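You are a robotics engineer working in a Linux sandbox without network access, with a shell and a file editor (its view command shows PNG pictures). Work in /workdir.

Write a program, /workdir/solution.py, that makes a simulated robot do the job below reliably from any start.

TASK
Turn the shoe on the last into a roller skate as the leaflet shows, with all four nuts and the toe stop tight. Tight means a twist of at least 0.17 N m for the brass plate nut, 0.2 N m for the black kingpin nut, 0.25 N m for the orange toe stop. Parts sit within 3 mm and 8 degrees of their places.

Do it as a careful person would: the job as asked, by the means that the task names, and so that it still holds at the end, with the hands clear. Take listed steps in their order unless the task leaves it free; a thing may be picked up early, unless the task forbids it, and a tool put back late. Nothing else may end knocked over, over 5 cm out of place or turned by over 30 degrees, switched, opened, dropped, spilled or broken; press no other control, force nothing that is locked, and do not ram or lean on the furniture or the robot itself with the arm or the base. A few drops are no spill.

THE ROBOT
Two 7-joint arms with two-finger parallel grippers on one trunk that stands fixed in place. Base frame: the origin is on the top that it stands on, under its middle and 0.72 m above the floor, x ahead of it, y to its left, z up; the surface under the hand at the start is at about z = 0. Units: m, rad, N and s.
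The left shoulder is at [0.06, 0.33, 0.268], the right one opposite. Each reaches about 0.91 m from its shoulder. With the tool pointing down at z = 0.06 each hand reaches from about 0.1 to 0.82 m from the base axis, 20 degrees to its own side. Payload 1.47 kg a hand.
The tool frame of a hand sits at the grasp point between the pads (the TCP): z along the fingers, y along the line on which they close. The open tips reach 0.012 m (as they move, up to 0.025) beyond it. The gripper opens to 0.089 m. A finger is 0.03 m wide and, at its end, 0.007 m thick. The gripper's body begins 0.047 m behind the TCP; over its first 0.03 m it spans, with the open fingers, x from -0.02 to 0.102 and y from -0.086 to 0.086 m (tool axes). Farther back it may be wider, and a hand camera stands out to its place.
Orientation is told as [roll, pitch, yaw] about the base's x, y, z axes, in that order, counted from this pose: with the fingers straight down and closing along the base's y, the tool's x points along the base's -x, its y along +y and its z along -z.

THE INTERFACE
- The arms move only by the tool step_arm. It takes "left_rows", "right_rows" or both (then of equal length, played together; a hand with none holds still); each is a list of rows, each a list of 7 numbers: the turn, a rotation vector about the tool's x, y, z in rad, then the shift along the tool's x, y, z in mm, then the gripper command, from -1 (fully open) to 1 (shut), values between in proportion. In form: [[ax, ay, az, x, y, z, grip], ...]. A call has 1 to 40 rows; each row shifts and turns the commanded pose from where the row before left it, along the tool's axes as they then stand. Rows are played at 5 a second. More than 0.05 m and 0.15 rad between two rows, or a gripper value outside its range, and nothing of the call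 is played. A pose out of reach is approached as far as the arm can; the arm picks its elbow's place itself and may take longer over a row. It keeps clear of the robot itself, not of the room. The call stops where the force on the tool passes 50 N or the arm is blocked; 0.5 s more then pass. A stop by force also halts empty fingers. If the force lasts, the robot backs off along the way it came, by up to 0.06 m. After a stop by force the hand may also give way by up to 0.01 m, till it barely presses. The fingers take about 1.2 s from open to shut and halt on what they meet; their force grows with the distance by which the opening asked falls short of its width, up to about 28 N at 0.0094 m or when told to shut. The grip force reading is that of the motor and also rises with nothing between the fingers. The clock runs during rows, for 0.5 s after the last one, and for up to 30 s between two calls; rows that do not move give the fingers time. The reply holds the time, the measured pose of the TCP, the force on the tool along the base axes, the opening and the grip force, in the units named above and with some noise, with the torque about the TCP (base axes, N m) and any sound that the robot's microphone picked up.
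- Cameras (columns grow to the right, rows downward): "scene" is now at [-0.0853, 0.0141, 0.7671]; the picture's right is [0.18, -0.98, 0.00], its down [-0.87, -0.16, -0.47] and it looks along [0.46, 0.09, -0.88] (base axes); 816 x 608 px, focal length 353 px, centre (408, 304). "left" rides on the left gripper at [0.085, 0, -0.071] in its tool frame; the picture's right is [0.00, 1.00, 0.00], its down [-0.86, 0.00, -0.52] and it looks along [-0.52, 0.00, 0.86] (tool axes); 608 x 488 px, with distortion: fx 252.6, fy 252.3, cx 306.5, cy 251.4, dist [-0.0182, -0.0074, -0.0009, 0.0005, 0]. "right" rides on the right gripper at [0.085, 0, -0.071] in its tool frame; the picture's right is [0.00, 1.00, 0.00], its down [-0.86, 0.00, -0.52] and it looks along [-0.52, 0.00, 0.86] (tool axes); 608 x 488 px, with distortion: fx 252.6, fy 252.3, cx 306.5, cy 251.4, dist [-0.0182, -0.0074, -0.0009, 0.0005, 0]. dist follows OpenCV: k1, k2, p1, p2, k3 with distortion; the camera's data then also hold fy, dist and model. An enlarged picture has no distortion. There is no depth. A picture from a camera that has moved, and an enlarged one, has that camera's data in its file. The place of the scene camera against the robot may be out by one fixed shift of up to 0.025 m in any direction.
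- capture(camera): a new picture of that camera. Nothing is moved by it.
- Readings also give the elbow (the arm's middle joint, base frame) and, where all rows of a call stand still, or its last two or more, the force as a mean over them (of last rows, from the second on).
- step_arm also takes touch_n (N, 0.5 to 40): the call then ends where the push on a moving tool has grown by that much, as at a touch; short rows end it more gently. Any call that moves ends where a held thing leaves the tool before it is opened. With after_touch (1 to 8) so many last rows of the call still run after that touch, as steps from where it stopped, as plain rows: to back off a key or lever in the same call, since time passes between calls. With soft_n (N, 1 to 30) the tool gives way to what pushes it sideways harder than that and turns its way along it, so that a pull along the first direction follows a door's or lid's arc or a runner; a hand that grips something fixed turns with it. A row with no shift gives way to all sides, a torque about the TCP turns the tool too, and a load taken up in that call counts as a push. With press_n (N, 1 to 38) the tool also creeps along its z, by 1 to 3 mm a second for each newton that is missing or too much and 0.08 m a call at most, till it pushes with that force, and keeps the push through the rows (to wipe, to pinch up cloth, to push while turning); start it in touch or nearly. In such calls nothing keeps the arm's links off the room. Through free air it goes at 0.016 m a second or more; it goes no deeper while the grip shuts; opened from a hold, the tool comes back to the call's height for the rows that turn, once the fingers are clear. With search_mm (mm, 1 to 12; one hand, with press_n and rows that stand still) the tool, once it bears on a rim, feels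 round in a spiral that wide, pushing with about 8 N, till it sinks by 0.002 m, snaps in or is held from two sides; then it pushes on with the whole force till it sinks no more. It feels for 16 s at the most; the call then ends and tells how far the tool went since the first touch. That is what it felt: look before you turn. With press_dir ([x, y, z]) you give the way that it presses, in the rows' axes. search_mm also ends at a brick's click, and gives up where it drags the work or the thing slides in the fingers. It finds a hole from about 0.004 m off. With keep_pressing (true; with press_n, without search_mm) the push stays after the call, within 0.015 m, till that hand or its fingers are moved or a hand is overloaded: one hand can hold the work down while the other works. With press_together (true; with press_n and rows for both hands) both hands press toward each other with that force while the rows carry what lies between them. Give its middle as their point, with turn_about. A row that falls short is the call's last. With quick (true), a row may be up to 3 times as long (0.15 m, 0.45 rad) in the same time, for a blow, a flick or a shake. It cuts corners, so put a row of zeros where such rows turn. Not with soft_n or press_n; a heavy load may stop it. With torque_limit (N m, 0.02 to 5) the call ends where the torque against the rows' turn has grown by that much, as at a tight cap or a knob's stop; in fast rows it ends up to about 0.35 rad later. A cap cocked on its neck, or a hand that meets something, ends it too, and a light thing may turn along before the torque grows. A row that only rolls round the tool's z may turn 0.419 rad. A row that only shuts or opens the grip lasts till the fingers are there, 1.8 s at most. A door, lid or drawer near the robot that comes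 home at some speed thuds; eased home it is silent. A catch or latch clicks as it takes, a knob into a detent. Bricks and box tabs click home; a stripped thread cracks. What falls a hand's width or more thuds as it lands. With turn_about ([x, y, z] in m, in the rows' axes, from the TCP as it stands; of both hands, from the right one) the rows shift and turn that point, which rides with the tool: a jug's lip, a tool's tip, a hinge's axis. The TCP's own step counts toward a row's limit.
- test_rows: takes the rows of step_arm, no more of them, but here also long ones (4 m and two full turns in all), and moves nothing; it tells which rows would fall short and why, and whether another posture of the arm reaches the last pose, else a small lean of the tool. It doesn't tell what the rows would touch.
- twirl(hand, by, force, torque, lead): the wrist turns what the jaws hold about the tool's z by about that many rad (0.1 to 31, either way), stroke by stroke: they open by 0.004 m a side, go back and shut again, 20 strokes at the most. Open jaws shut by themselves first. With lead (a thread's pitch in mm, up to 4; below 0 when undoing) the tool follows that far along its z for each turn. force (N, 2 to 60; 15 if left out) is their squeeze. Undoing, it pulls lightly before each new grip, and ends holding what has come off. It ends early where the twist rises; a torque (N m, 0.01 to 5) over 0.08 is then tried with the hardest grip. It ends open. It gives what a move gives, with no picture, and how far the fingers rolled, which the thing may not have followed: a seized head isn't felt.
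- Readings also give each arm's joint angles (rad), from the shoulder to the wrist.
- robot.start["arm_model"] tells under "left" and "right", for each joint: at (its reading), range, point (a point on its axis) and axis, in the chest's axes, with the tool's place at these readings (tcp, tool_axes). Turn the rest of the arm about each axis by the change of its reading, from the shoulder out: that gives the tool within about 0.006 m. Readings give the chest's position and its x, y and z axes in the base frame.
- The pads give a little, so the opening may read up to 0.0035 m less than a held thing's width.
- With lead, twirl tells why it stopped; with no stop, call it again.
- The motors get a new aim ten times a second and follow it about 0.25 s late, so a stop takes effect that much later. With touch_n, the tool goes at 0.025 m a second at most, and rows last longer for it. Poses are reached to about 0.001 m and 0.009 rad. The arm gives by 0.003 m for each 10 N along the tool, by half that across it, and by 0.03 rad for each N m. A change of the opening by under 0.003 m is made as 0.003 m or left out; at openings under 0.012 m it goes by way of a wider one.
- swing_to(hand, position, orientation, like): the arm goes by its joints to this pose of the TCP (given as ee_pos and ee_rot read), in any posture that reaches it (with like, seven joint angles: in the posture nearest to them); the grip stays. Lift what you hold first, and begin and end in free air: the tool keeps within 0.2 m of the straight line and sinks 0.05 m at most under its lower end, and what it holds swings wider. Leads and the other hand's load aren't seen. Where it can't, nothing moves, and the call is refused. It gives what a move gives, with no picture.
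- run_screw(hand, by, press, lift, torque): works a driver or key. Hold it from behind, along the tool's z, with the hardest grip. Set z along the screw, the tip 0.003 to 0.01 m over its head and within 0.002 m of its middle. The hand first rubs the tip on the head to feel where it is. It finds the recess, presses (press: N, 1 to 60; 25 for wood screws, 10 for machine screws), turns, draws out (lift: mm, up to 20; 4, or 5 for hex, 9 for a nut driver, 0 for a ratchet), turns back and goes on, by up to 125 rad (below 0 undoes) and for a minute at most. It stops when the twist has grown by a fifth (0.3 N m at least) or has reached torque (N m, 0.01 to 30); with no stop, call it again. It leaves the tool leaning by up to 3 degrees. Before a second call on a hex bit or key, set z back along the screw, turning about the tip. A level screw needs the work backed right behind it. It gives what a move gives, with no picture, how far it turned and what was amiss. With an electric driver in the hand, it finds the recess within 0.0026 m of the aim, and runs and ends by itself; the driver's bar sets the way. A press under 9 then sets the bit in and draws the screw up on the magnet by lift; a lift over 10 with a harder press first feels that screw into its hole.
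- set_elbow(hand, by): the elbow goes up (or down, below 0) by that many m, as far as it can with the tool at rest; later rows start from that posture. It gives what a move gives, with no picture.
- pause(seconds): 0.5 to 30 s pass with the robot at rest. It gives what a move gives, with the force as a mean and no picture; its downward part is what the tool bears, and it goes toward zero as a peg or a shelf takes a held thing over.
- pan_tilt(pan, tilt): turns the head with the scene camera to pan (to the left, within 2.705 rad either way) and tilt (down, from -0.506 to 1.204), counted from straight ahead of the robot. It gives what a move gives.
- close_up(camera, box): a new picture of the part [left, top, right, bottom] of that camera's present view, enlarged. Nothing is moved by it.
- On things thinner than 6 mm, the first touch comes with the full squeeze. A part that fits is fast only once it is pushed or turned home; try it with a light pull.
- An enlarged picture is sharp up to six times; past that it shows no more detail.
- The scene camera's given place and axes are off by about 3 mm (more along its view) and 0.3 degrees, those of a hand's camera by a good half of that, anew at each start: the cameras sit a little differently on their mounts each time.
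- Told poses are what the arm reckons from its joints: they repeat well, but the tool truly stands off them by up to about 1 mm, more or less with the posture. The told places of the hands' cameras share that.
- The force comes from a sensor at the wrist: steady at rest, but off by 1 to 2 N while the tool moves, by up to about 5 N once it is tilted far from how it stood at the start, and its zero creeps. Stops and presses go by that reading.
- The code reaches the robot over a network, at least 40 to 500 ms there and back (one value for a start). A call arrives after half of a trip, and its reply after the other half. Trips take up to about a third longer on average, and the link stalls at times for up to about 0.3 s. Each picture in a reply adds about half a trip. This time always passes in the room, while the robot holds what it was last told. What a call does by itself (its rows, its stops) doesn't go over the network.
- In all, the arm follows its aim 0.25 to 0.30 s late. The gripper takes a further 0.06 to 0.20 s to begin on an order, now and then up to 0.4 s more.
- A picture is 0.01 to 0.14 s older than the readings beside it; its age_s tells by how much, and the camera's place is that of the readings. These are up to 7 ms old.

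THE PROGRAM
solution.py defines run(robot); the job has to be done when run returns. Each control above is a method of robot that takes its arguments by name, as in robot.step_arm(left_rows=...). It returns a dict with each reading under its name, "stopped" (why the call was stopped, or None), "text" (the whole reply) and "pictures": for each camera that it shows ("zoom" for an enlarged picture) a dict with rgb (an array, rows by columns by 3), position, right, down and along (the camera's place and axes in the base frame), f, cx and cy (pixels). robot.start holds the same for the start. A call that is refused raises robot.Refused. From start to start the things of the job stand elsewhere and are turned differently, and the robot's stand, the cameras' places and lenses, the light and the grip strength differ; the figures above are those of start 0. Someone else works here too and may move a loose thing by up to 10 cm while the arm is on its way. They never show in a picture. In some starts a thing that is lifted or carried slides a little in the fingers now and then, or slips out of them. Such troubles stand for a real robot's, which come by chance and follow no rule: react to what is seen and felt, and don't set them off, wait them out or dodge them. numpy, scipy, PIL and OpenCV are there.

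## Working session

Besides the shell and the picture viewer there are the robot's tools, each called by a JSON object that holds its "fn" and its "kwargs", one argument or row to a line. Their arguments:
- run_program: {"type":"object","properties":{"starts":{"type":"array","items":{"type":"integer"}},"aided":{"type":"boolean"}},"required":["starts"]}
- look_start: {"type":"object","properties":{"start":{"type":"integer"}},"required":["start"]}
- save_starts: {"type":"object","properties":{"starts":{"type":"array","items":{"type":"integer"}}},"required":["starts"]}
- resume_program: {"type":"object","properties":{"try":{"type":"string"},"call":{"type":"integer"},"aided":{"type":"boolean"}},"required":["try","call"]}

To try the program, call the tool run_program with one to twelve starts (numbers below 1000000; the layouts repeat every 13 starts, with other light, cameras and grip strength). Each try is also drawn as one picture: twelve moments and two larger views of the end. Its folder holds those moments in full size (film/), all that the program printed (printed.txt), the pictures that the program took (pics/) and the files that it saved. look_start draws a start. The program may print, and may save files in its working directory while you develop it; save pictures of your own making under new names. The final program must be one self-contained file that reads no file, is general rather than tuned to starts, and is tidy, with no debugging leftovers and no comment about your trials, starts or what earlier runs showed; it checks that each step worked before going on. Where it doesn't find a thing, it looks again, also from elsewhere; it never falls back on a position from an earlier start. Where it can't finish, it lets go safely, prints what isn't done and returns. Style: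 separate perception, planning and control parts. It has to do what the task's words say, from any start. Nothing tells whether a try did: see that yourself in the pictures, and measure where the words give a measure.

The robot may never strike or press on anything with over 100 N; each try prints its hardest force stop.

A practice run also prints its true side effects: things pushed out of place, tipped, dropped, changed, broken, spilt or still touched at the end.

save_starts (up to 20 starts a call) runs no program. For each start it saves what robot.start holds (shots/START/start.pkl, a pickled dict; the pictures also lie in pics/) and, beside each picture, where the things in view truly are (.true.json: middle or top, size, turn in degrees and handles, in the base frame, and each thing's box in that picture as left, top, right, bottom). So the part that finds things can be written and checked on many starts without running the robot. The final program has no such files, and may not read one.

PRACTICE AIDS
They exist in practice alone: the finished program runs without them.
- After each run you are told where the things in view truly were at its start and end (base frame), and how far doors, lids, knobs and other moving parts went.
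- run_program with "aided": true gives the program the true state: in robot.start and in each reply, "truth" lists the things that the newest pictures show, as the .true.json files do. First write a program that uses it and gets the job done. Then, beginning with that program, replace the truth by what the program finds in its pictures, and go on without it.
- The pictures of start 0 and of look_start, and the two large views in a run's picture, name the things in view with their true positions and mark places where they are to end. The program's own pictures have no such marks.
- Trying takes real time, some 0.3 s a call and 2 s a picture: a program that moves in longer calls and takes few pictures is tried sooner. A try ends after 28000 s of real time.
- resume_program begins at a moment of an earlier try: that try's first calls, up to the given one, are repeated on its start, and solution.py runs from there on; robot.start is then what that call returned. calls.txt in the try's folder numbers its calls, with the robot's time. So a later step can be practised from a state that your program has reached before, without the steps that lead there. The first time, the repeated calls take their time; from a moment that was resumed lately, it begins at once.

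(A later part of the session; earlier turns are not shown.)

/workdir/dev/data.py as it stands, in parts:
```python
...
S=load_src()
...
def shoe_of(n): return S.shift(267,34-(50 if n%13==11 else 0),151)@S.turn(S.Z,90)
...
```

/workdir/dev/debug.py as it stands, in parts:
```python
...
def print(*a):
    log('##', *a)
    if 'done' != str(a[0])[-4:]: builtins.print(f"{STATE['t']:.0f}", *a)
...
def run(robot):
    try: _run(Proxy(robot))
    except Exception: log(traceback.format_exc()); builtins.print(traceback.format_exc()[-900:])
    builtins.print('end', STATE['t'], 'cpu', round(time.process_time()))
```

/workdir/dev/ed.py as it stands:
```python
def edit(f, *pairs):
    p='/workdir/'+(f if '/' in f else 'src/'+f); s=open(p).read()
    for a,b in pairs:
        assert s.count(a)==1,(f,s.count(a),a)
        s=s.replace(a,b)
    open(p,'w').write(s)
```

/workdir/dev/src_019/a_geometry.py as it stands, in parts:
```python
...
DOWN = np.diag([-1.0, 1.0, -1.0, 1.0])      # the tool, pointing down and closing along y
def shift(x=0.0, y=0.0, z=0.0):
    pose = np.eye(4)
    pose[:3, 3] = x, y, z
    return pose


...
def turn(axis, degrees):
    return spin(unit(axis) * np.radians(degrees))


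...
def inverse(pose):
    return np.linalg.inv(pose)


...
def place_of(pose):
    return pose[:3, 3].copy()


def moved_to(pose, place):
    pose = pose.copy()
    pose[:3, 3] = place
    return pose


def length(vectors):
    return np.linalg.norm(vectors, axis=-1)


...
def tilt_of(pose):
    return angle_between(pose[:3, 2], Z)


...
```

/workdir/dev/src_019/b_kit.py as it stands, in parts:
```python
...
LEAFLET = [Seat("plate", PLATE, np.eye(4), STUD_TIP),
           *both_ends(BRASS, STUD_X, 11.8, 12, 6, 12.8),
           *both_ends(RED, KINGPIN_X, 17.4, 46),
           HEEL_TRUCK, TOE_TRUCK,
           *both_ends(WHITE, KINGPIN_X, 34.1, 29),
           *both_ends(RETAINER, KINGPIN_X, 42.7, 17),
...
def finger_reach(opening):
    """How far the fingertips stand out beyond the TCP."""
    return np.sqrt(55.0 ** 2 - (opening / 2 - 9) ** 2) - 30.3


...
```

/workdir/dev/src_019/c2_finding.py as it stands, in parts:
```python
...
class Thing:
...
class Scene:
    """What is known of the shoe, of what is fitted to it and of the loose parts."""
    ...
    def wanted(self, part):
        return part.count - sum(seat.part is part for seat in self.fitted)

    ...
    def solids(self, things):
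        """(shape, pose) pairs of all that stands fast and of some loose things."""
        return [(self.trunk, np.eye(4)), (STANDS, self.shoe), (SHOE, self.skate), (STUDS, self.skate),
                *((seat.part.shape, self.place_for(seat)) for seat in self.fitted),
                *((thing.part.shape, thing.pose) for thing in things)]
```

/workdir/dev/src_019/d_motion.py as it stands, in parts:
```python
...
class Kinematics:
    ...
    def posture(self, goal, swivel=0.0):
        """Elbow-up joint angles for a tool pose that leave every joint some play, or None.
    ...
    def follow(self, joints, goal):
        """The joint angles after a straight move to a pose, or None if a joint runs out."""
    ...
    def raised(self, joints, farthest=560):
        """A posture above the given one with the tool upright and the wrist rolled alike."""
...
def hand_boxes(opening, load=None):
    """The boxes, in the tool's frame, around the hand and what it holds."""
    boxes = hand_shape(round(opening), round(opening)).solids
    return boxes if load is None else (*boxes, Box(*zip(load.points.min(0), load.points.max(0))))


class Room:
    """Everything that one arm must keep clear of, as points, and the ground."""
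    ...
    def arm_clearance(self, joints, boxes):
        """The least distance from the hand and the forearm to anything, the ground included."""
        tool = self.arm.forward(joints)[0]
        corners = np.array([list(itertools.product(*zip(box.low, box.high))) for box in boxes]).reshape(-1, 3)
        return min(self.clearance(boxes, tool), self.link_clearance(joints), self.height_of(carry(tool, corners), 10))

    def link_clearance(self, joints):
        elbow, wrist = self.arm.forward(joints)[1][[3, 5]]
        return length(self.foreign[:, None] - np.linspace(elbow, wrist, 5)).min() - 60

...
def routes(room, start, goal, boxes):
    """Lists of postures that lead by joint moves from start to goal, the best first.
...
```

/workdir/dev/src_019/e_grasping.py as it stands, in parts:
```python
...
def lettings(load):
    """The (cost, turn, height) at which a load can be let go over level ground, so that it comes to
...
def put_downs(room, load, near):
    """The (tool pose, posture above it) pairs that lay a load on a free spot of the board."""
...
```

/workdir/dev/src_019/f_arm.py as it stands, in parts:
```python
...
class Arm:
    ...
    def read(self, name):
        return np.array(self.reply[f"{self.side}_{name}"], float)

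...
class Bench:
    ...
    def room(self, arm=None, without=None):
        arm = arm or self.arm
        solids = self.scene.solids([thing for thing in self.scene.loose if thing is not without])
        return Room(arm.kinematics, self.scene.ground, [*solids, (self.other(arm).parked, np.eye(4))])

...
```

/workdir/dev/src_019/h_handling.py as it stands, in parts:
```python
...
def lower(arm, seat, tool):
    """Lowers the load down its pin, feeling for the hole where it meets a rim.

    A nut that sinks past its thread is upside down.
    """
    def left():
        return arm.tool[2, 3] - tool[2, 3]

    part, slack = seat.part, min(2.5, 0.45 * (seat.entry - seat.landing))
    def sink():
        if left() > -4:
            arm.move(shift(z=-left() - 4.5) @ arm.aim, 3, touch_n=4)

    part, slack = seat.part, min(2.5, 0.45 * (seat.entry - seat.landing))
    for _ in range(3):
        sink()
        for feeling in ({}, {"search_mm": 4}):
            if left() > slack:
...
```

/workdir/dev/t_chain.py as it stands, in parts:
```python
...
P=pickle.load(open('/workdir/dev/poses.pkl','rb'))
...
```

```bash
cd /workdir; ls runs | tail -14; cat dev/x_drop2.py; cat dev/t_chain.py; cat dev/t_near.py; cat dev/runs.py; cat dev/t_ph.py
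```

```text
018_start63
018_start64
019_start65
019_start66
019_start67
019_start68
019_start69
019_start70
019_start71
019_start72
019_start73
019_start74
019_start75
019_start76

# DEV ONLY: many forced drops in the first steps, and nuts turned over
STATE['limit'] = 1500
del LEAFLET[5:]
DROP = dict(rng=None, done=Counter(), flipped=None)
def rng_of(bench):
    if DROP['rng'] is None: DROP['rng'] = np.random.default_rng(int(abs(np.sum(bench.robot.start['pictures']['scene']['rgb'], dtype=np.int64)) % 100000))
    return DROP['rng']
_bring_over = bring_over
def bring_over(bench, seat):
    arm, rng = bench.arm, rng_of(bench)
    room = bench.room()
    first = next(seatings(room, seat, bench.scene.place_for(seat), arm.load, arm.joints), None)
    chance = {PLATE: (1, 0.5, 0), BRASS: (0.8, 0, 0), RED: (0.9, 0.4, 0)}[seat.part][min(DROP['done'][seat], 2)]
    if first is not None:
        DROP['done'][seat] += 1
        route = next(routes(room, arm.joints, first[1], hand_boxes(arm.width, arm.load)), None)
        if rng.random() < chance and route is not None:
            u = len(route) - 1 + rng.uniform(0.3, 1.08); k = int(u)
            for via in route[:k]: arm.swing(via)
            if k < len(route): arm.swing(arm.joints + (u - k) * (route[k] - arm.joints))
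            load, arm.load = arm.load, None
            log('## FORCED DROP', seat.name, place_of(arm.tool @ load.pose))
            arm.grip(load.width + 14); arm.grip(0); arm.load = load
            arm.check_load(); log('## (it stayed)')
    return _bring_over(bench, seat)
_get_ready = get_ready
def get_ready(bench, thing, seat):
    if thing.part is BRASS and DROP['flipped'] is None:
        DROP['flipped'] = rng_of(bench).random() < 0.3
        if DROP['flipped']: thing.pose = thing.pose @ turn(X, 180); log('## BELIEF FLIPPED')
    return _get_ready(bench, thing, seat)
from data import *
from fake import Fake
np.set_printoptions(precision=1,suppress=True,linewidth=190)
P=pickle.load(open('/workdir/dev/poses.pkl','rb'))
def droop(T): return np.degrees(np.arctan2(-T[2,0],T[2,2]))
n=13
r=Fake(S,0); arms=[S.Arm(r,s) for s in ('left','right')]
def chain(part,seat,pose):
    sc=S.Scene(shoe_of(n),[a.kinematics.shoulder for a in arms]); sc.fitted=S.LEAFLET[:S.LEAFLET.index(seat)]
    sc.loose=[S.Thing(getattr(S,k),T,q) for k,T,q in P[n] if sc.wanted(getattr(S,k)) and getattr(S,k) is not part]
    pose=S.shift(z=-sc.ground.gap(part.shape,pose))@pose; out=[]; t0=time.time()
    for i in range(6):
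        th=S.Thing(part,pose); best=None
        for a in sorted(arms,key=lambda a:abs(a.kinematics.shoulder[1]-th.place[1])):
            room=S.Room(a.kinematics,sc.ground,sc.solids(sc.loose)+[(arms[a is arms[0]].parked,np.eye(4))])
            q=a.parking; g=S.best_grasp(room,th,seat,sc.place_for(seat),q)
            if g is not None and (best is None or g.cost+2<best[0].cost): best=g,room,a
            if g is not None and g.cost<7: break
        if best is None: out.append('NONE'); break
        g,room,a=best
        out.append(f"[{droop(pose) if part is S.TRUCK else S.tilt_of(pose):.0f}] {a.side[0]} c{g.cost:.1f} tilt{S.tilt_of(g.tool@S.DOWN):.0f} w{g.load.width:.0f}")
        if next(S.seatings(room,seat,sc.place_for(seat),g.load,a.parking),None): out.append('direct'); break
        p=next(S.put_downs(room,g.load,th.place),None)
        if p is None: out.append('STUCK'); break
        pose=p[0]@g.load.pose; pose=S.shift(z=-sc.ground.gap(part.shape,pose))@pose
    return ' > '.join(out)+f' {time.time()-t0:.0f}s'
if __name__=='__main__':
  for at,yaw in (((390,-235),-150),((373,-40),-40),((380,130),20),((230,-200),80)):
    for d in (-40,-90,-130,-172,-200,-235):
        print(at,yaw,chain(S.TRUCK,S.TOE_TRUCK,S.shift(*at,40)@S.turn(S.Z,yaw)@S.turn(S.Y,d)),flush=True)
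from t_chain import *
import multiprocessing as mp
def one(a):
    k,x,y=a; seat=S.LEAFLET[k]; part=seat.part
    sc=S.Scene(shoe_of(n),[a.kinematics.shoulder for a in arms]); sc.fitted=S.LEAFLET[:k]
    pose=S.shift(x,y,30); pose=S.shift(z=-sc.ground.gap(part.shape,pose))@pose
    th=S.Thing(part,pose)
    pts=np.concatenate([S.carry(T,sh.skin) for sh,T in sc.solids([])])
    if S.SHOE.holds(S.carry(S.inverse(sc.shoe),th.points+(0,0,.5))).any(): return '  # '
    res=[]
    for a in sorted(arms,key=lambda a:abs(a.kinematics.shoulder[1]-y)):
        room=S.Room(a.kinematics,sc.ground,sc.solids([])+[(arms[a is arms[0]].parked,np.eye(4))])
        g=S.best_grasp(room,th,seat,sc.place_for(seat),a.parking)
        if g is not None:
            b=S.hand_boxes(g.load.width,g.load)
            up=min(room.clearance(b[:-1],S.shift(z=z)@g.tool) for z in range(10,200,15))
            view=next(S.viewpoints(room,a.parking,th.place,170,S.hand_boxes(30)),None) is not None
            return '%3.0f%s'%(S.tilt_of(g.tool@S.DOWN),'v' if not view else '!' if up<1 else ' ')
    return '  - '
if __name__=='__main__':
  ys=range(-130,231,24); xs=range(171,380,16)
  for k in map(int,sys.argv[1:]):
    t=time.time()
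    with mp.Pool(2) as p: R=p.map(one,[(k,x,y) for x in xs for y in ys])
    print(S.LEAFLET[k].name,'%.0fs'%(time.time()-t)); print('    ',''.join('%4d'%y for y in ys))
    for i,x in enumerate(xs): print(x,' ',''.join(R[i*len(ys):(i+1)*len(ys)]))
"""offline access to the pictures of logged runs"""
from data import *
import re
np.set_printoptions(precision=1,suppress=True,linewidth=190)
from fake import Fake
_A={s:S.Arm(Fake(S,0),s) for s in ('left','right')}
def vec(s): return np.array([float(x) for x in s.split()])
def parse(run):
    """list of picture records, each with the identify lines that followed it"""
    n=int(run.split('start')[1]); d=f'/workdir/runs/{run}'
    fs=sorted((f for f in glob.glob(d+'/pics/*.png') if not f.split('/')[-1].startswith('000')),key=lambda f:int(f.split('/')[-1].split('_')[0]))
    recs=[]; side=None; tool={}; w={'left':89,'right':89}; cam={'left':np.zeros(3),'right':np.zeros(3)}; done=0
    for line in open(d+'/log.txt'):
        m=re.match(r'\[(\d+) (\d+)\]\s+(.*)',line)
        if not m: continue
        c,t,rest=int(m[1]),int(m[2]),m[3]
        k=re.match(r'\. (swing|step_) ([lr]) \d+ [^\[]*\[([^\]]*)\] \[([^\]]*)\].* w ([\d.]+)',rest)
        if k:
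            side={'l':'left','r':'right'}[k[2]]; T=S.shift(*vec(k[3])); T[:3,:3]=S.Rotation.from_euler('xyz',vec(k[4]),degrees=True).as_matrix(); tool[side]=T@S.DOWN; w[side]=float(k[5])
        elif rest.startswith(('. capture','. close_up')):
            recs.append(dict(call=c,t=t,side=side,tool=tool.get(side),w=w[side] if side else 89,cam=cam[side].copy() if side else 0,wide='capture' in rest,ids=[],run=run,n=n,done=done))
        elif rest.startswith('calibrate'): cam[side]=vec(re.search(r'cam \[([^\]]*)\]',rest)[1])
        elif rest.startswith(('identify','find_')) and recs: recs[-1]['ids'].append(rest)
        elif rest.endswith(': done'): done+=1
    # pictures also come with moves; keep those of the same kind in order
    zs=[f for f in fs if 'zoom' in f]; k=0
    for r in recs:
        if not r['wide']: r['file']=zs[k]; k+=1
    assert k==len(zs),(k,len(zs))
    ws=[f for f in fs if 'zoom' not in f]; k=0
    for r in recs:
        if r['wide']: r['file']=ws[k]; k+=1
    assert k==len(ws),(k,len(ws))
    tints={}
    for r in recs:
        if r['wide'] and r['side'] and r['side'] not in tints:
            r['tint']=1.0; t=S.board_tint(picture(r),S.Ground(shoe_of(n))); tints[r['side']]=1.0 if t is None else t
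        r['tint']=tints.get(r['side'],1.0)
    return recs
def picture(r,more=()):
    w=round(r['w']); sc=S.Scene(shoe_of(r['n']),[a.kinematics.shoulder for a in _A.values()])
    return S.Picture(raw(r['file']),r['tool'][:3,:3]@r['cam'],r['tint'],[(S.hand_shape(w,w),r['tool']),*sc.solids([]),*more])
import glob,re,sys,collections,numpy as np
D=collections.defaultdict(list)
for f in sorted(sum((glob.glob(f'/workdir/runs/{a}_start*/log.txt') for a in sys.argv[1:]),[])):
    for l in open(f):
        m=re.match(r'\[(\d+) \d+\] identify \d at \[(.*?)\] x(\d) -> (.*?) \[(.*?)\] tilt (\d+) hd \S+ q (\S+) ?(?:ERR \[(.*?)\])?',l)
        if m:
            p=np.array(m[5].split(),float); e=np.linalg.norm(np.array(m[8].split(),float)) if m[8] else 999
            D[m[4],'high' if p[2]>100 else 'low','true' if e<12 else 'FALSE'].append((float(m[7]),f[-10:-8],int(m[1]),p.round().astype(int).tolist(),int(m[6])))
for k in sorted(D):
    v=D[k]; q=np.array([x[0] for x in v]); print(k,len(v),np.percentile(q,[0,5,50,90,100]).round(2),sorted(v)[::-1][:3] if k[2]=='FALSE' or k[1]=='high' else '')
```

```bash
cd /workdir/runs; for s in 73 76 65; do echo == $s; grep -E "##|DROP|FLIP" 019_start$s/log.txt | cut -c1-170 | head -24; done
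```

```text
== 73
[78 133] ## FORCED DROP plate [273.9   7.4 242.2]
[80 136] ## plate: the plate left the fingers
[113 199] ## plate: done
[118 209] ## BELIEF FLIPPED
[144 302] ## brass nut at the heel: there is no place for the brass nut
[144 302] ## brass nut at the heel: there is no place for the brass nut
[144 302] ## brass nut at the heel: there is no place for the brass nut
[144 302] ## brass nut at the heel: there is no place for the brass nut
[144 302] ## brass nut at the heel: there is no place for the brass nut
[144 302] ## brass nut at the heel: there is no place for the brass nut
[144 302] ## brass nut at the heel: there is no place for the brass nut
[144 302] ## brass nut at the heel: there is no place for the brass nut
[144 302] ## brass nut at the heel: there is no place for the brass nut
[144 302] ## brass nut at the heel: there is no place for the brass nut
[144 302] ## Stopped: the brass nut at the heel could not be fitted.
[144 302] ## Not done: brass nut at the heel, brass nut at the toe, red cushion at the heel, red cushion at the toe.
[144 302] ## The hand is not clear: there is no place for the brass nut.
== 76
[100 136] ## FORCED DROP plate [288.  -66.1 259.3]
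[102 139] ## plate: the plate left the fingers
[155 226] ## plate: the plate is no longer where it was seen
[277 423] ## plate: there is no place for the plate
[277 423] ## plate: there is no place for the plate
[277 423] ## plate: there is no place for the plate
[277 423] ## plate: there is no place for the plate
[277 423] ## plate: there is no place for the plate
[277 423] ## plate: there is no place for the plate
[277 423] ## plate: there is no place for the plate
[277 423] ## plate: there is no place for the plate
[277 423] ## Stopped: the plate could not be fitted.
[277 423] ## Not done: plate, brass nut at the heel, brass nut at the toe, red cushion at the heel, red cushion at the toe.
[277 423] ## The hand is not clear: there is no place for the plate.
== 65
[87 134] ## FORCED DROP plate [268.2  27.6 229.7]
[89 137] ## plate: the plate left the fingers
[104 160] ## FORCED DROP plate [266.5  33.9 220.3]
[106 163] ## plate: the plate left the fingers
[128 200] ## plate: done
[133 210] ## BELIEF FLIPPED
[249 478] ## brass nut at the heel: the brass nut does not come to lie the right way up
[368 748] ## brass nut at the heel: the brass nut does not come to lie the right way up
[487 1013] ## brass nut at the heel: the brass nut does not come to lie the right way up
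[608 1281] ## brass nut at the heel: the brass nut does not come to lie the right way up
```

```bash
cd /workdir/runs; grep -vE "identify .* None" 019_start73/log.txt | awk -F'[][ ]' '$2>=117' | cut -c1-200 | head -42; echo; grep -vE "identify .* None" 019_start76/log.txt | awk -F'[][ ]' '$2>=255' | cut -c1-200 | head -40
```

```text
[117 209]   . swing r 0  [266.3  56.6 260.8] [-0.  0.  0.] F [-0.1  0.  -0.2] Tz -0.02 w 45.6 j7 -2.05 
[118 209]   . capture 
[118 209] measure_plate [-0.3 -0.4  0. ] 0.12 cpu 0.4
[118 209] ## BELIEF FLIPPED
[119 214]   . swing r 0  [ 231.4 -576.7  319.6] [ -0.  -0. 125.] F [ 0.4  0.  -0.2] Tz -0.01 w 45.6 j7 -0.0 
[120 218]   . swing l 0  [116.2  76.  320. ] [  -0.    0. -140.] F [ 0.   0.  -0.1] Tz -0.01 w 36.0 j7 2.04 
[121 219]   . swing l 0  [111.4  99.5 115.8] [  -0.    0. -140.] F [ 0.  -0.2  0.2] Tz 0.0 w 36.0 j7 2.05 
[122 219]   . capture 
[123 219]   . close_up [270, 0, 427, 125]
[124 219]   . close_up [235, 38, 372, 148]
[124 219] identify 6 at [176.6 154.1  17. ] x1 -> brass nut [176.8 153.6  17. ] tilt 0 hd 0 q 0.95 ERR [ 0.8 -0.4  0. ] true tilt 0 yaw 12.0 cpu 0.3
[124 219] best_grasp L brass nut c 42.3 at [174.  152.8  42.1] tilt 30 lean 150 held [10.   0.  23.2] op 33 cpu 9.7
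[124 219] best_grasp R brass nut None cpu 10.3
[125 244]   . step_ l 1  [111.4  99.4 115.9] [  -0.    0. -140.] F [0.  0.2 0.2] Tz -0.01 w 32.8 j7 2.05 
[125 244] best_grasp L brass nut c 44.6 at [173.8 152.8  40.2] tilt 15 lean 165 held [ 3.   0.  23.2] op 33 cpu 9.4
[126 260]   . swing l 0  [177.5  97.9 320. ] [ 0.  0. -5.] F [-0.2  0.1 -0.2] Tz 0.0 w 32.8 j7 -2.12 
[127 260]   . swing_to REFUSED it found no way there; nothing moved
[128 262]   . swing l 0  [177.4  97.9 319.9] [ 0.  0. -5.] F [-0.1 -0.1 -0.2] Tz 0.0 w 32.8 j7 -2.12 
[129 262]   . swing_to REFUSED it found no way there; nothing moved
[130 264]   . swing l 0  [177.4  97.9 319.9] [ 0.  0. -5.] F [-0.1  0.1 -0.2] Tz -0.01 w 32.8 j7 -2.12 
[131 265]   . swing l 0  [177.4  97.9 319.8] [ 0.  0. -5.] F [-0.2  0.2 -0.2] Tz 0.0 w 32.8 j7 -2.12 
[132 265]   . swing_to REFUSED it found no way there; nothing moved
[132 265] best_grasp L brass nut c 46.2 at [161.7 149.5  36.8] tilt 15 lean 165 held [-10.    0.   23.2] op 28 cpu 10.7
[133 277]   . step_ l 1  [177.4  97.9 319.8] [ 0.  0. -5.] F [-0.2  0.  -0.1] Tz 0.0 w 28.0 j7 -2.12 
[134 280]   . swing l 0  [140.2 144.2 118.4] [  0. -15.  15.] F [0.1 0.1 0. ] Tz -0.02 w 28.0 j7 -0.64 
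[135 280]   . close_up [252, 194, 355, 277]
[135 280] identify 6 at [176.8 153.6  17. ] x2 -> brass nut [176.6 153.9  17. ] tilt 0 hd 0 q 0.77 ERR [ 0.6 -0.1  0. ] true tilt 0 yaw 12.0 cpu 0.6
[135 280] best_grasp L brass nut c 44.4 at [161.4 149.9  36.8] tilt 15 lean 165 held [-10.    0.   23.2] op 33 cpu 9.2
[136 292]   . step_ l 1  [140.4 144.2 118.6] [  0. -15.  15.] F [ 0.1  0.2 -0.1] Tz -0.02 w 32.8 j7 -0.64 
[138 293]   . step_ l 2  [149.7 147.4  80.6] [  0. -15.  15.] F [-0.1  0.3  0.4] Tz -0.02 w 32.8 j7 -0.66 
[139 295]   . step_ l 4 tou7 [157.3 149.4  50.2] [  0. -15.  15.] F [0.  0.1 0.1] Tz -0.02 w 32.8 j7 -0.67 
[140 296]   . step_ l 1 tou7 [158.3 148.9  50.3] [  0. -15.  15.] F [-0.4  0.3  0.1] Tz -0.02 w 32.8 j7 -0.67 
[141 298]   . step_ l 5 tou4 [161.7 149.8  37.3] [  0. -15.  15.] F [0.  0.2 0.2] Tz -0.01 w 32.8 j7 -0.67 
[142 300]   . step_ l 1  [161.5 149.9  37.3] [  0. -15.  15.] F [-0.4  0.2  0.1] Tz 0.0 w 20.0 j7 -0.67 
[143 301]   . step_ l 2 tou15 [161.6 149.7  52.3] [  0. -15.  15.] F [ 0.   0.3 -0.3] Tz -0.03 w 20.0 j7 -0.69 
[144 302]   . step_ l 3  [161.5 150.   97.2] [  0. -15.  15.] F [-0.2  0.4 -0.2] Tz -0.02 w 20.0 j7 -0.73 
[144 302] ## brass nut at the heel: there is no place for the brass nut
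[144 302] ## brass nut at the heel: there is no place for the brass nut
[144 302] ## brass nut at the heel: there is no place for the brass nut
[144 302] ## brass nut at the heel: there is no place for the brass nut
[144 302] ## brass nut at the heel: there is no place for the brass nut
[144 302] ## brass nut at the heel: there is no place for the brass nut

[255 347]   . close_up [173, 114, 276, 197]
[256 347]   . close_up [221, 113, 324, 196]
[257 347]   . close_up [278, 158, 381, 241]
[258 347]   . close_up [162, 167, 265, 250]
[258 347] search 15 known; missing [] cpu 115.5
[259 391]   . swing r 0  [336.2 -68.5 295.9] [ 0. -0. -0.] F [ 0.6  0.1 -0.3] Tz 0.0 w 0.0 j7 -2.38 
[260 391]   . capture 
[261 391]   . close_up [92, 139, 236, 255]
[262 391]   . close_up [159, 22, 263, 104]
[262 391] identify 6 at [ 217.9 -174.4   20. ] x1 -> retainer [ 219.2 -176.    20.3] tilt 34 hd 63 q 0.38 ERR [ -67.8 -495.    -0.7] true tilt 0 yaw 90.0 cpu 0.7
[263 391]   . close_up [77, 45, 181, 128]
[264 391]   . close_up [6, 0, 608, 482]
[264 391] identify 1 at [304.1 -67.9 157.1] x1 -> plate [305.6 -70.1 157.1] tilt 0 hd 96 q 0.74 ERR [ 0.3 -0.8  6.7] true tilt 0 yaw 96.0 cpu 1.9
[264 391] best_grasp R plate c 1.6 at [304.1 -56.3 181.7] tilt 0 lean 0 held [-14.    0.   24.6] op 52 cpu 0.1
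[265 401]   . step_ r 1  [336.1 -68.1 295.9] [-0. -0. -0.] F [ 0.7 -0.1 -0.4] Tz 0.0 w 52.1 j7 -2.38 
[266 403]   . swing r 0  [303.2 -55.9 281. ] [  1.  -0. -84.] F [ 0.6  0.2 -0.2] Tz 0.02 w 52.1 j7 -0.83 
[267 403]   . close_up [0, 0, 608, 488]
[267 403] identify 1 at [305.6 -70.1 157.1] x2 -> plate [306.9 -70.3 151.3] tilt 0 hd 96 q 0.65 ERR [ 1.6 -1.   0.9] true tilt 0 yaw 96.0 cpu 3.3
[267 403] best_grasp R plate c 9.7 at [301.1 -12.8 204. ] tilt 0 lean 0 held [  0.  -58.   52.5] op 20 cpu 0.3
[268 408]   . step_ r 1  [303.4 -56.  281.1] [  0.  -0. -84.] F [ 0.5  0.2 -0.2] Tz 0.02 w 19.9 j7 -0.83 
[269 411]   . swing r 0  [300.8 -12.6 303.4] [0. 0. 6.] F [ 0.2 -0.3 -0.1] Tz 0.0 w 19.9 j7 -2.32 
[270 411]   . close_up [0, 0, 530, 425]
[270 411] identify 1 at [306.9 -70.3 151.3] x2 -> plate [307.1 -70.  150.7] tilt 0 hd 96 q 0.72 ERR [ 1.9 -0.7  0.2] true tilt 0 yaw 96.0 cpu 3.1
[270 411] best_grasp R plate c 7.0 at [301.3 -12.4 203.2] tilt 0 lean 0 held [  0.  -58.   52.5] op 20 cpu 0.1
[272 416]   . step_ r 3  [300.6 -12.4 247.9] [0. 0. 5.] F [ 0.5  0.3 -0.4] Tz 0.0 w 19.9 j7 -2.32 
[273 418]   . step_ r 4 tou7 [301.  -12.3 216.8] [0. 0. 5.] F [ 0.3 -0.1  0.3] Tz 0.01 w 19.9 j7 -2.32 
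[274 419]   . step_ r 5 tou4 [301.5 -11.9 203.4] [0. 0. 5.] F [ 0.3  0.1 -0.1] Tz 0.01 w 19.9 j7 -2.32 
[275 420]   . step_ r 1  [301.4 -11.9 203.4] [0. 0. 5.] F [ 0.2  0.3 -0.1] Tz 0.02 w 7.6 j7 -2.32 
[276 422]   . step_ r 2 tou15 [301.4 -12.6 218.8] [0. 0. 5.] F [ 0.5  0.  -2.5] Tz 0.02 w 7.6 j7 -2.32 
[277 423]   . step_ r 3  [301.1 -12.5 264.3] [0. 0. 5.] F [ 0.6  0.1 -2.9] Tz 0.0 w 7.6 j7 -2.32 
[277 423] ## plate: there is no place for the plate
[277 423] ## plate: there is no place for the plate
[277 423] ## plate: there is no place for the plate
[277 423] ## plate: there is no place for the plate
[277 423] ## plate: there is no place for the plate
[277 423] ## plate: there is no place for the plate
[277 423] ## plate: there is no place for the plate
[277 423] ## plate: there is no place for the plate
[277 423] ## Stopped: the plate could not be fitted.
[277 423] ## Not done: plate, brass nut at the heel, brass nut at the toe, red cushion at the heel, red cushion at the toe.
```

```bash
cd /workdir/dev; python3 - <<'E'
from ed import edit
edit('h_handling.py',('''    part, slack = seat.part, min(2.5, 0.45 * (seat.entry - seat.landing))
    def sink():''','''    def sink():'''))
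E
sed -i 's/builtins.print(traceback.format_exc()\[-900:\])/builtins.print(traceback.format_exc()[-160:])/' debug.py
cat data.py fake.py; cat > t_73.py <<'E'
from t_chain import *
n=73%13
sc=S.Scene(shoe_of(n),[a.kinematics.shoulder for a in arms]); sc.fitted=S.LEAFLET[:1]
sc.loose=[S.Thing(getattr(S,k),T,q) for k,T,q in P[n+13] if sc.wanted(getattr(S,k)) and S.length(S.place_of(T)-(176,154,17))>10]
a=arms[0]; room=S.Room(a.kinematics,sc.ground,sc.solids(sc.loose)+[(arms[1].parked,np.eye(4))])
T=S.shift(161.5,150,97.2); T[:3,:3]=S.Rotation.from_euler('xyz',[0,-15,15],degrees=True).as_matrix(); T=T@S.DOWN
load=S.Thing(S.BRASS,S.inverse(T)@S.shift(176.6,153.9,77)@S.turn(S.X,180))
print(load.place,[(round(c,1),round(S.tilt_of(l)),h) for c,l,h in S.lettings(load)])
for lean in (165,-165):
  for aside in (-10,3,10):
    hold=S.turn(S.Y,lean)@S.DOWN@S.shift(-aside,0,3.5-S.finger_reach(20.7)); load=S.Thing(S.BRASS,S.inverse(hold))
    print(lean,aside,load.place,[(round(c,1),round(S.tilt_of(l)),round(h,1)) for c,l,h in S.lettings(load)])
q=a.kinematics.posture(T); print(q)
b=S.hand_boxes(20,load); print(room.arm_clearance(q,b), room.link_clearance(q))
for tool,post in S.itertools.islice(S.put_downs(room,load,S.place_of(T)),12): print(S.place_of(tool),len(list(S.routes(room,q,post,b))))
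E
OMP_NUM_THREADS=1 python3 t_73.py
```

```text
"""offline access to the data set"""
import glob,json,cv2,numpy as np,types,sys,time,pickle,os
def load_src():
    S=types.ModuleType('S'); sys.modules['S']=S
    for f in sorted(glob.glob(os.environ.get('SRC','/workdir/src')+'/*.py')): exec(compile(open(f).read(),f,'exec'),S.__dict__)
    return S
S=load_src()
def raw(f):
    d=json.load(open(f[:-4]+'.json')); d['rgb']=cv2.imread(f)[...,::-1].copy(); return d
STARTS=[13,14,15,16,17,18,19,20,21,22,24,25]
def entries(n):
    m=json.load(open(f'/workdir/runs/013_start{n}/meta.json'))
    fs=sorted(f for f in glob.glob(f'/workdir/runs/013_start{n}/pics/*.png') if not f.split('/')[-1].startswith('000'))
    assert len(fs)==len(m)
    for e,f in zip(m,fs): e['file']=f; e['tool']=np.array(e['tool']); e['start']=n
    return m
CAL=pickle.load(open('/workdir/dev/cal.pkl','rb')) if os.path.exists('/workdir/dev/cal.pkl') else {}
TINT={}
def tint(n,side):
    if (n,side) not in TINT: TINT[n,side]=1.0; TINT[n,side]=S.board_tint(pic([e for e in entries(n) if e['side']==side and e['tag']=='shoe'][0]),S.Ground(shoe_of(n)))
    return TINT[n,side]
def pic(e,cal=True,screens=True):
    if e['cam']=='scene': return S.Picture(raw(e['file']))
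    err=CAL.get((e['start'],e['side']),{'e':np.zeros(3)})['e'] if cal else np.zeros(3)
    w=round(e['w'])
    return S.Picture(raw(e['file']),e['tool'][:3,:3]@err,tint(e['start'],e['side']),[(S.hand_shape(w,w),e['tool'])]+([] if e['tag']=='studs' else [(S.SHOE,shoe_of(e['start']))]) if screens else [])
def draw(p,things,crop=None,size=400,col=(0,0,255)):
    im=np.clip(p.rgb[...,::-1],0,255).astype(np.uint8).copy()
    uv=[p.project(S.carry(T,p.edges_of(sh,T)[0])) for sh,T in things]
    al=np.concatenate(uv) if uv else np.zeros((0,2))
    if crop and len(al):
        c=(al.min(0)+al.max(0))/2; h=(al.max(0)-al.min(0)).max()/2*crop
        k=size/(2*h); M=np.array([[k,0,size/2-k*c[0]],[0,k,size/2-k*c[1]]]); im=cv2.warpAffine(im,M,(size,size),flags=cv2.INTER_CUBIC); al=al@M[:,:2].T+M[:,2]
    for u in al: cv2.circle(im,(int(u[0]*8),int(u[1]*8)),7,col,-1,cv2.LINE_AA,3)
    return im
def sheet(ims,cols,out='/workdir/dev/m1.png',labels=None):
    H=max(i.shape[0] for i in ims);W=max(i.shape[1] for i in ims); rows=(len(ims)+cols-1)//cols
    M=np.zeros((rows*H,cols*W,3),np.uint8)
    for k,i in enumerate(ims):
        M[k//cols*H:k//cols*H+i.shape[0],k%cols*W:k%cols*W+i.shape[1]]=i
        if labels: cv2.putText(M,labels[k],(k%cols*W+3,k//cols*H+14),0,0.45,(255,0,255),1,cv2.LINE_AA)
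    cv2.imwrite(out,M)
def shoe_of(n): return S.shift(267,34-(50 if n%13==11 else 0),151)@S.turn(S.Z,90)
NAMES={'brass plate nut':'BRASS','red truck cushion':'RED','white truck cushion':'WHITE','cushion retainer':'RETAINER','black kingpin nut':'BLACK','green toe spacer':'GREEN','orange toe stop':'TOE_STOP','skate truck':'TRUCK','blue skate plate':'PLATE'}
def groups(n):
    """per part: (truth, wide entry, zoom entries)"""
    out=[]
    for e in entries(n):
        if e['tag'] in NAMES:
            if e['cam']!='zoom': out.append([None,e,[]])
            else: out[-1][2].append(e)
    for g in out:
        e=g[2][0]; p=pic(e)
        c=[t for t in e['truth'] if t['name']==e['tag']]
        if c: g[0]=min(c,key=lambda t:np.linalg.norm(p.project(np.array(t['centre'])*1000)-p.size/2))
    return [g for g in out if g[0] is not None and np.linalg.norm(pic(g[2][0]).project(np.array(g[0]['centre'])*1000)-(304,244))<200]
"""kinematic stand-in for dry runs"""
import pickle,json,glob,numpy as np,copy
from scipy.spatial.transform import Rotation as Rot
class Fake:
    class Refused(Exception): pass
    def __init__(s,S,n):
        s.S=S; s.start=pickle.load(open(f'/workdir/shots/{n}/start.pkl','rb')); th={}
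        for f in glob.glob(f'/workdir/shots/{n}/pics/*.true.json'):
            for t in json.load(open(f))['things']: th[t['name'],tuple(t['centre'])]=t
        s.start['truth']=list(th.values()); s.r=dict(s.start)
        s.k={a:S.Arm(s,a).kinematics for a in ('left','right')}
    def set(s,a,q):
        T=s.k[a].forward(q)[0]; s.r=dict(s.r); s.r[a+'_joint angles']=list(q); s.r[a+'_ee_pos']=list(T[:3,3]/1000); s.r[a+'_ee_rot']=list(Rot.from_matrix((T@s.S.DOWN)[:3,:3]).as_euler('xyz')); s.r['t']+=2; return s.r
    def swing_to(s,hand,position,orientation,like): return s.set(hand,np.array(like))
    def step_arm(s,**k): return s.r
    def test_rows(s,**k): return s.r
    def capture(s,camera): return s.r
    def close_up(s,camera,box): r=dict(s.r); r['pictures']={'zoom':r['pictures'][camera]}; return r
[-9.8 -0.1 23.5] [(np.float64(17.2), 170, np.float64(7.687811655415418)), (np.float64(21.0), 180, np.float64(8.350301859413534)), (np.float64(21.0), 180, np.float64(8.350301859413541))]
165 -10 [-10.    0.   21.2] [(np.float64(17.2), 170, np.float64(7.7))]
165 3 [ 3.   0.  21.2] [(np.float64(17.2), 170, np.float64(7.7)), (np.float64(19.5), 170, np.float64(9.2)), (np.float64(19.9), 180, np.float64(7.3)), (np.float64(19.9), 180, np.float64(7.3))]
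165 10 [10.   0.  21.2] [(np.float64(17.2), 170, np.float64(7.7)), (np.float64(18.0), 170, np.float64(7.7)), (np.float64(18.6), 180, np.float64(6.0)), (np.float64(18.6), 180, np.float64(6.0))]
-165 -10 [-10.    0.   21.2] [(np.float64(17.2), 170, np.float64(7.7)), (np.float64(18.0), 170, np.float64(7.7)), (np.float64(18.6), 180, np.float64(6.0)), (np.float64(18.6), 180, np.float64(6.0))]
-165 3 [ 3.   0.  21.2] [(np.float64(17.2), 170, np.float64(7.7))]
-165 10 [10.   0.  21.2] [(np.float64(17.2), 170, np.float64(7.7))]
NoneTraceback (most recent call last):
  File "/workdir/dev/t_73.py", line 14, in <module>
    b=S.hand_boxes(20,load); print(room.arm_clearance(q,b), room.link_clearance(q))
                                   ~~~~~~~~~~~~~~~~~~^^^^^
  File "/workdir/src/d_motion.py", line 134, in arm_clearance
    tool = self.arm.forward(joints)[0]
           ~~~~~~~~~~~~~~~~^^^^^^^^
  File "/workdir/src/d_motion.py", line 32, in forward
    for i, change in enumerate(joints - self.zero):
                               ~~~~~~~^~~~~~~~~~~
TypeError: unsupported operand type(s) for -: 'NoneType' and 'float'
```

```bash
cd /workdir/dev; python3 - <<'E'
s=open('t_73.py').read()
s=s[:s.index('print(load.place')]+'''
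T0=S.moved_to(T,(140.2,144.2,118.4))
for sw in (0,S.SWIVEL,-S.SWIVEL):
    q=a.kinematics.posture(T0,sw)
    if q is None: print(sw,None); continue
    q=a.kinematics.follow(q,S.moved_to(T,(161.5,150,37.3))); q=None if q is None else a.kinematics.follow(q,T)
    if q is None: print(sw,'nofollow'); continue
    np.set_printoptions(precision=2)
    b=S.hand_boxes(20,load); print(sw,q,room.arm_clearance(q,b), room.link_clearance(q), a.kinematics.raised(q))
    for tool,post in S.itertools.islice(S.put_downs(room,load,S.place_of(T)),12): print(S.place_of(tool),post,len(list(S.routes(room,q,post,b))))
'''
open('t_73.py','w').write(s)
E
OMP_NUM_THREADS=1 python3 t_73.py; grep -n "^14[0-4]" ../runs/019_start73/calls.txt | cut -c1-300
```

```text
0 nofollow
0.95 [ 0.61 -1.18  1.    3.09  0.74  1.07 -2.12] 26.236957973000116 78.29118794059056 [ 1.06 -0.76  0.    2.41 -0.    1.49 -2.12]
[432.66 247.97  41.2 ] [ 0.18 -0.04  0.    2.48  0.11  0.77  0.35] 4
[429.19 253.13  41.2 ] [ 0.16 -0.08  0.    2.54  0.16  0.71  0.82] 4
[423.6  255.86  41.2 ] [ 0.16 -0.13  0.    2.6   0.16  0.64  1.34] 4
[417.4  255.43  41.2 ] [ 0.18 -0.18  0.    2.67  0.12  0.58  1.91] 4
[412.24 251.96  41.2 ] [ 0.21 -0.21  0.    2.7   0.02  0.55  2.54] 4
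[419.   232.28  41.2 ] [ 0.31 -0.08  0.    2.52 -0.13  0.75 -1.43] 3
[425.2  232.71  41.2 ] [ 0.29 -0.04  0.    2.47 -0.08  0.8  -0.97] 3
[430.36 236.18  41.2 ] [ 0.25 -0.02  0.    2.44 -0.01  0.82 -0.53] 3
[433.09 241.77  41.2 ] [ 0.21 -0.02  0.    2.44  0.05  0.81 -0.09] 3
[432.66 277.83  41.2 ] [ 0.11 -0.05  0.    2.49  0.11  0.78  0.28] 4
[429.19 282.99  41.2 ] [ 0.08 -0.09  0.    2.55  0.15  0.72  0.75] 4
[423.6  285.72  41.2 ] [ 0.08 -0.14  0.    2.61  0.16  0.65  1.25] 4
-0.95 [ 2.32 -1.48 -1.05  3.01 -1.21  1.75 -0.69] 26.222152855504188 126.90555144436021 [ 1.06 -0.76  0.    2.41 -0.    1.49 -0.69]
[432.66 247.97  41.2 ] [ 0.18 -0.04  0.    2.48  0.11  0.77  0.35] 0
[429.19 253.13  41.2 ] [ 0.16 -0.08  0.    2.54  0.16  0.71  0.82] 0
[423.6  255.86  41.2 ] [ 0.16 -0.13  0.    2.6   0.16  0.64  1.34] 0
[417.4  255.43  41.2 ] [ 0.18 -0.18  0.    2.67  0.12  0.58  1.91] 0
[412.24 251.96  41.2 ] [ 0.21 -0.21  0.    2.7   0.02  0.55  2.54] 0
[419.   232.28  41.2 ] [ 0.31 -0.08  0.    2.52 -0.13  0.75 -1.43] 0
[425.2  232.71  41.2 ] [ 0.29 -0.04  0.    2.47 -0.08  0.8  -0.97] 0
[430.36 236.18  41.2 ] [ 0.25 -0.02  0.    2.44 -0.01  0.82 -0.53] 0
[433.09 241.77  41.2 ] [ 0.21 -0.02  0.    2.44  0.05  0.81 -0.09] 0
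[432.66 277.83  41.2 ] [ 0.11 -0.05  0.    2.49  0.11  0.78  0.28] 0
[429.19 282.99  41.2 ] [ 0.08 -0.09  0.    2.55  0.15  0.72  0.75] 0
[423.6  285.72  41.2 ] [ 0.08 -0.14  0.    2.61  0.16  0.65  1.25] 0
140:140 301.1 s step_arm
141:141 302.5 s step_arm
```

```bash
cd /workdir/runs; for s in 65 67 69; do echo == $s; grep -E "##|best_grasp . (brass|black).* c |lower" 019_start$s/log.txt | cut -c1-130 | awk '{k=$0; sub(/^\[[0-9]+ [0-9]+\] /,"",k); sub(/ at .*tilt/," tilt",k); sub(/ c [0-9.]+/,"",k); sub(/cpu.*/,"",k); if(k!=p) print; p=k}' | head -24; done; grep -l "FLIPPED" 019_start*/log.txt
```

```text
== 65
[87 134] ## FORCED DROP plate [268.2  27.6 229.7]
[89 137] ## plate: the plate left the fingers
[104 160] ## FORCED DROP plate [266.5  33.9 220.3]
[106 163] ## plate: the plate left the fingers
[125 197] lower plate off [0.7 0.3 0.9] cpu 0.0
[128 200] ## plate: done
[133 210] ## BELIEF FLIPPED
[138 216] best_grasp L brass nut c 41.2 at [176.  222.   42.1] tilt 30 lean 150 held [-10.    0.   23.2] op 33 cpu 6.2
[160 270] best_grasp L brass nut c 41.0 at [418.  273.   40.2] tilt 15 lean 165 held [ 3.   0.  23.2] op 33 cpu 6.2
[160 270] best_grasp R brass nut c 41.4 at [423.7 272.3  40.2] tilt 15 lean 165 held [ 3.   0.  23.2] op 33 cpu 7.5
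[162 287] best_grasp L brass nut c 40.9 at [418.1 272.9  40.2] tilt 15 lean 165 held [ 3.   0.  23.2] op 33 cpu 4.3
[180 313] best_grasp R brass nut c 41.4 at [423.4 271.3  40.2] tilt 15 lean 165 held [ 3.   0.  23.2] op 33 cpu 7.9
[182 331] best_grasp L brass nut c 40.9 at [417.7 272.   40.2] tilt 15 lean 165 held [ 3.   0.  23.2] op 33 cpu 4.4
[198 356] best_grasp R brass nut c 41.4 at [423.4 271.4  40.2] tilt 15 lean 165 held [ 3.   0.  23.2] op 33 cpu 7.4
[200 373] best_grasp L brass nut c 40.9 at [417.8 272.2  40.2] tilt 15 lean 165 held [ 3.   0.  23.2] op 33 cpu 4.3
[216 398] best_grasp R brass nut c 41.4 at [423.8 271.4  40.2] tilt 15 lean 165 held [ 3.   0.  23.2] op 33 cpu 7.5
[218 414] best_grasp L brass nut c 40.9 at [418.1 272.   40.2] tilt 15 lean 165 held [ 3.   0.  23.2] op 33 cpu 4.0
[234 439] best_grasp R brass nut c 41.4 at [424.  271.6  40.2] tilt 15 lean 165 held [ 3.   0.  23.2] op 33 cpu 7.1
[236 455] best_grasp L brass nut c 40.9 at [418.3 272.2  40.2] tilt 15 lean 165 held [ 3.   0.  23.2] op 33 cpu 4.0
[249 478] ## brass nut at the heel: the brass nut does not come to lie the right way up
[263 498] best_grasp L brass nut c 41.0 at [421.9 275.2  40.2] tilt 15 lean 165 held [ 3.   0.  23.2] op 33 cpu 5.8
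[263 498] best_grasp R brass nut c 41.4 at [423.8 270.6  40.2] tilt 15 lean 165 held [ 3.   0.  23.2] op 33 cpu 7.2
[265 514] best_grasp L brass nut c 40.9 at [421.8 275.2  40.2] tilt 15 lean 165 held [ 3.   0.  23.2] op 33 cpu 4.4
[281 543] best_grasp R brass nut c 41.4 at [422.3 271.3  40.2] tilt 15 lean 165 held [ 3.   0.  23.2] op 33 cpu 7.2
== 67
[81 132] ## FORCED DROP plate [266.8  34.4 225.7]
[83 136] ## plate: the plate left the fingers
[84 136] ## plate: done
[88 145] ## BELIEF FLIPPED
[92 151] best_grasp L brass nut c 41.0 at [433.6 403.8  40.2] tilt 15 lean 165 held [ 3.   0.  23.2] op 33 cpu 5.7
[103 188] ## brass nut at the heel: the brass nut left the fingers
[128 224] best_grasp L brass nut c 0.0 at [425.8 416.4  38.2] tilt 0 lean 0 held [ 3.   0.  21.2] op 33 cpu 0.8
[139 246] ## FORCED DROP brass nut at the heel [410.1 167.5 159.7]
[141 250] ## brass nut at the heel: the brass nut left the fingers
[158 275] best_grasp L brass nut c 0.3 at [411.  171.   38.2] tilt 0 lean 0 held [ 3.   0.  21.2] op 33 cpu 0.6
[177 310] lower brass nut at the heel off [-0.6 -0.3  0.1] cpu 0.0
[217 403] ## brass nut at the heel: done
[227 417] best_grasp L brass nut c 14.2 at [365.4 497.9  29.4] tilt 60 lean 30 held [-10.    0.   21.2] op 33 cpu 0.9
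[248 464] best_grasp L brass nut c 0.0 at [422.8 422.6  38.2] tilt 0 lean 0 held [ 3.   0.  21.2] op 33 cpu 0.7
[259 488] ## FORCED DROP brass nut at the toe [304.1  89.3 240.4]
[261 491] ## brass nut at the toe: the brass nut left the fingers
[318 582] ## brass nut at the toe: the brass nut is no longer where it was seen
[403 709] best_grasp L brass nut c 18.9 at [229.5 -19.  186.2] tilt 12 lean 75 held [-10.    0.   21.2] op 33 cpu 2.5
[403 709] best_grasp R brass nut c 19.1 at [229.5 -19.  186.2] tilt 12 lean 75 held [-10.    0.   21.2] op 33 cpu 2.4
[406 731] ## brass nut at the toe: the brass nut is no longer where it was seen
[502 877] best_grasp L brass nut c 20.9 at [221.6  15.1 179.5] tilt 14 lean 75 held [-10.    0.   21.2] op 33 cpu 2.5
[502 877] best_grasp R brass nut c 20.9 at [221.6  15.1 179.5] tilt 14 lean 75 held [-10.    0.   21.2] op 33 cpu 2.6
[504 891] ## brass nut at the toe: the brass nut is no longer where it was seen
[646 1113] best_grasp L brass nut c 20.8 at [227.8  -5.2 180.1] tilt 12 lean 75 held [-10.    0.   21.2] op 33 cpu 2.6
== 69
[73 108] ## FORCED DROP plate [281.4  52.  242.5]
[75 111] ## plate: the plate left the fingers
[177 272] ## plate: the plate is no longer where it was seen
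[206 332] ## FORCED DROP plate [278.9  16.4 233.7]
[208 335] ## plate: the plate left the fingers
[240 394] lower plate off [ 0.2  0.3 -0.2] cpu 0.0
[243 396] ## plate: done
[248 406] ## BELIEF FLIPPED
[252 414] best_grasp L brass nut c 41.2 at [186.1 324.3  42.1] tilt 30 lean 150 held [-10.    0.   23.2] op 33 cpu 6.3
[252 414] best_grasp R brass nut c 41.7 at [187.  322.2  42.1] tilt 30 lean 150 held [10.   0.  23.2] op 33 cpu 7.0
[255 432] best_grasp L brass nut c 41.0 at [186.4 324.4  42.1] tilt 30 lean 150 held [-10.    0.   23.2] op 33 cpu 4.6
[262 447] ## brass nut at the heel: the jaws did not get the brass nut
[280 471] best_grasp L brass nut c 4.0 at [231.4 309.2  40.2] tilt 15 lean 15 held [ 3.   0.  23.2] op 33 cpu 18.3
[291 517] ## FORCED DROP brass nut at the heel [331.4 161.  269.7]
[293 520] ## brass nut at the heel: the brass nut left the fingers
[309 544] best_grasp L brass nut c 15.2 at [334.4 165.6  42.8] tilt 35 lean 30 held [10.   0.  23.2] op 33 cpu 18.6
[309 544] best_grasp R brass nut c 15.7 at [335.6 162.9  43.1] tilt 29 lean 30 held [10.   0.  23.2] op 33 cpu 19.2
[313 582] best_grasp L brass nut c 14.0 at [335.  163.1  42.1] tilt 30 lean 30 held [10.   0.  23.2] op 33 cpu 13.0
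[335 628] best_grasp L brass nut c 0.0 at [423.5 278.1  38.2] tilt 0 lean 0 held [ 3.   0.  21.2] op 33 cpu 0.7
[352 658] lower brass nut at the heel off [-1.7  0.2  0.2] cpu 0.0
[392 748] ## brass nut at the heel: done
[401 758] best_grasp L brass nut c 4.1 at [209.5 393.1  40.2] tilt 15 lean 15 held [ 3.   0.  23.2] op 33 cpu 18.0
[414 806] ## FORCED DROP brass nut at the toe [269.5  56.1 231.7]
[416 809] ## brass nut at the toe: the brass nut left the fingers
019_start65/log.txt
019_start67/log.txt
019_start69/log.txt
019_start73/log.txt
```

```bash
cd /workdir/runs; for f in 01[4-7]_start*/log.txt; do grep -HE "left the fingers" $f | cut -c1-120; done; ls -d 01[4-7]_start* | wc -l; echo; for f in 018_start*/log.txt 019_start*/log.txt; do grep -HE -B3 "## .*left the fingers" $f | grep -c "FORCED" | tr '\n' ' '; grep -cE "## .*left the fingers" $f; done | awk '{a+=$1;b+=$2} END {print a,b}'
```

```text
015_start35/log.txt:[317 509] ## truck at the toe: the truck left the fingers
015_start37/log.txt:[666 1104] ## truck at the toe: the truck left the fingers
017_start39/log.txt:[308 565] ## truck at the toe: the truck left the fingers
017_start41/log.txt:[302 559] ## truck at the heel: the truck left the fingers
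017_start43/log.txt:[165 288] ## brass nut at the toe: the brass nut left the fingers
017_start44/log.txt:[708 1381] ## toe stop: the toe stop left the fingers
017_start46/log.txt:[163 281] ## brass nut at the toe: the brass nut left the fingers
017_start46/log.txt:[277 509] ## red cushion at the heel: the red cushion left the fingers
017_start51/log.txt:[459 870] ## black nut at the heel: the black nut left the fingers
017_start51/log.txt:[612 1056] ## black nut at the heel: the black nut left the fingers
27

53 62
```

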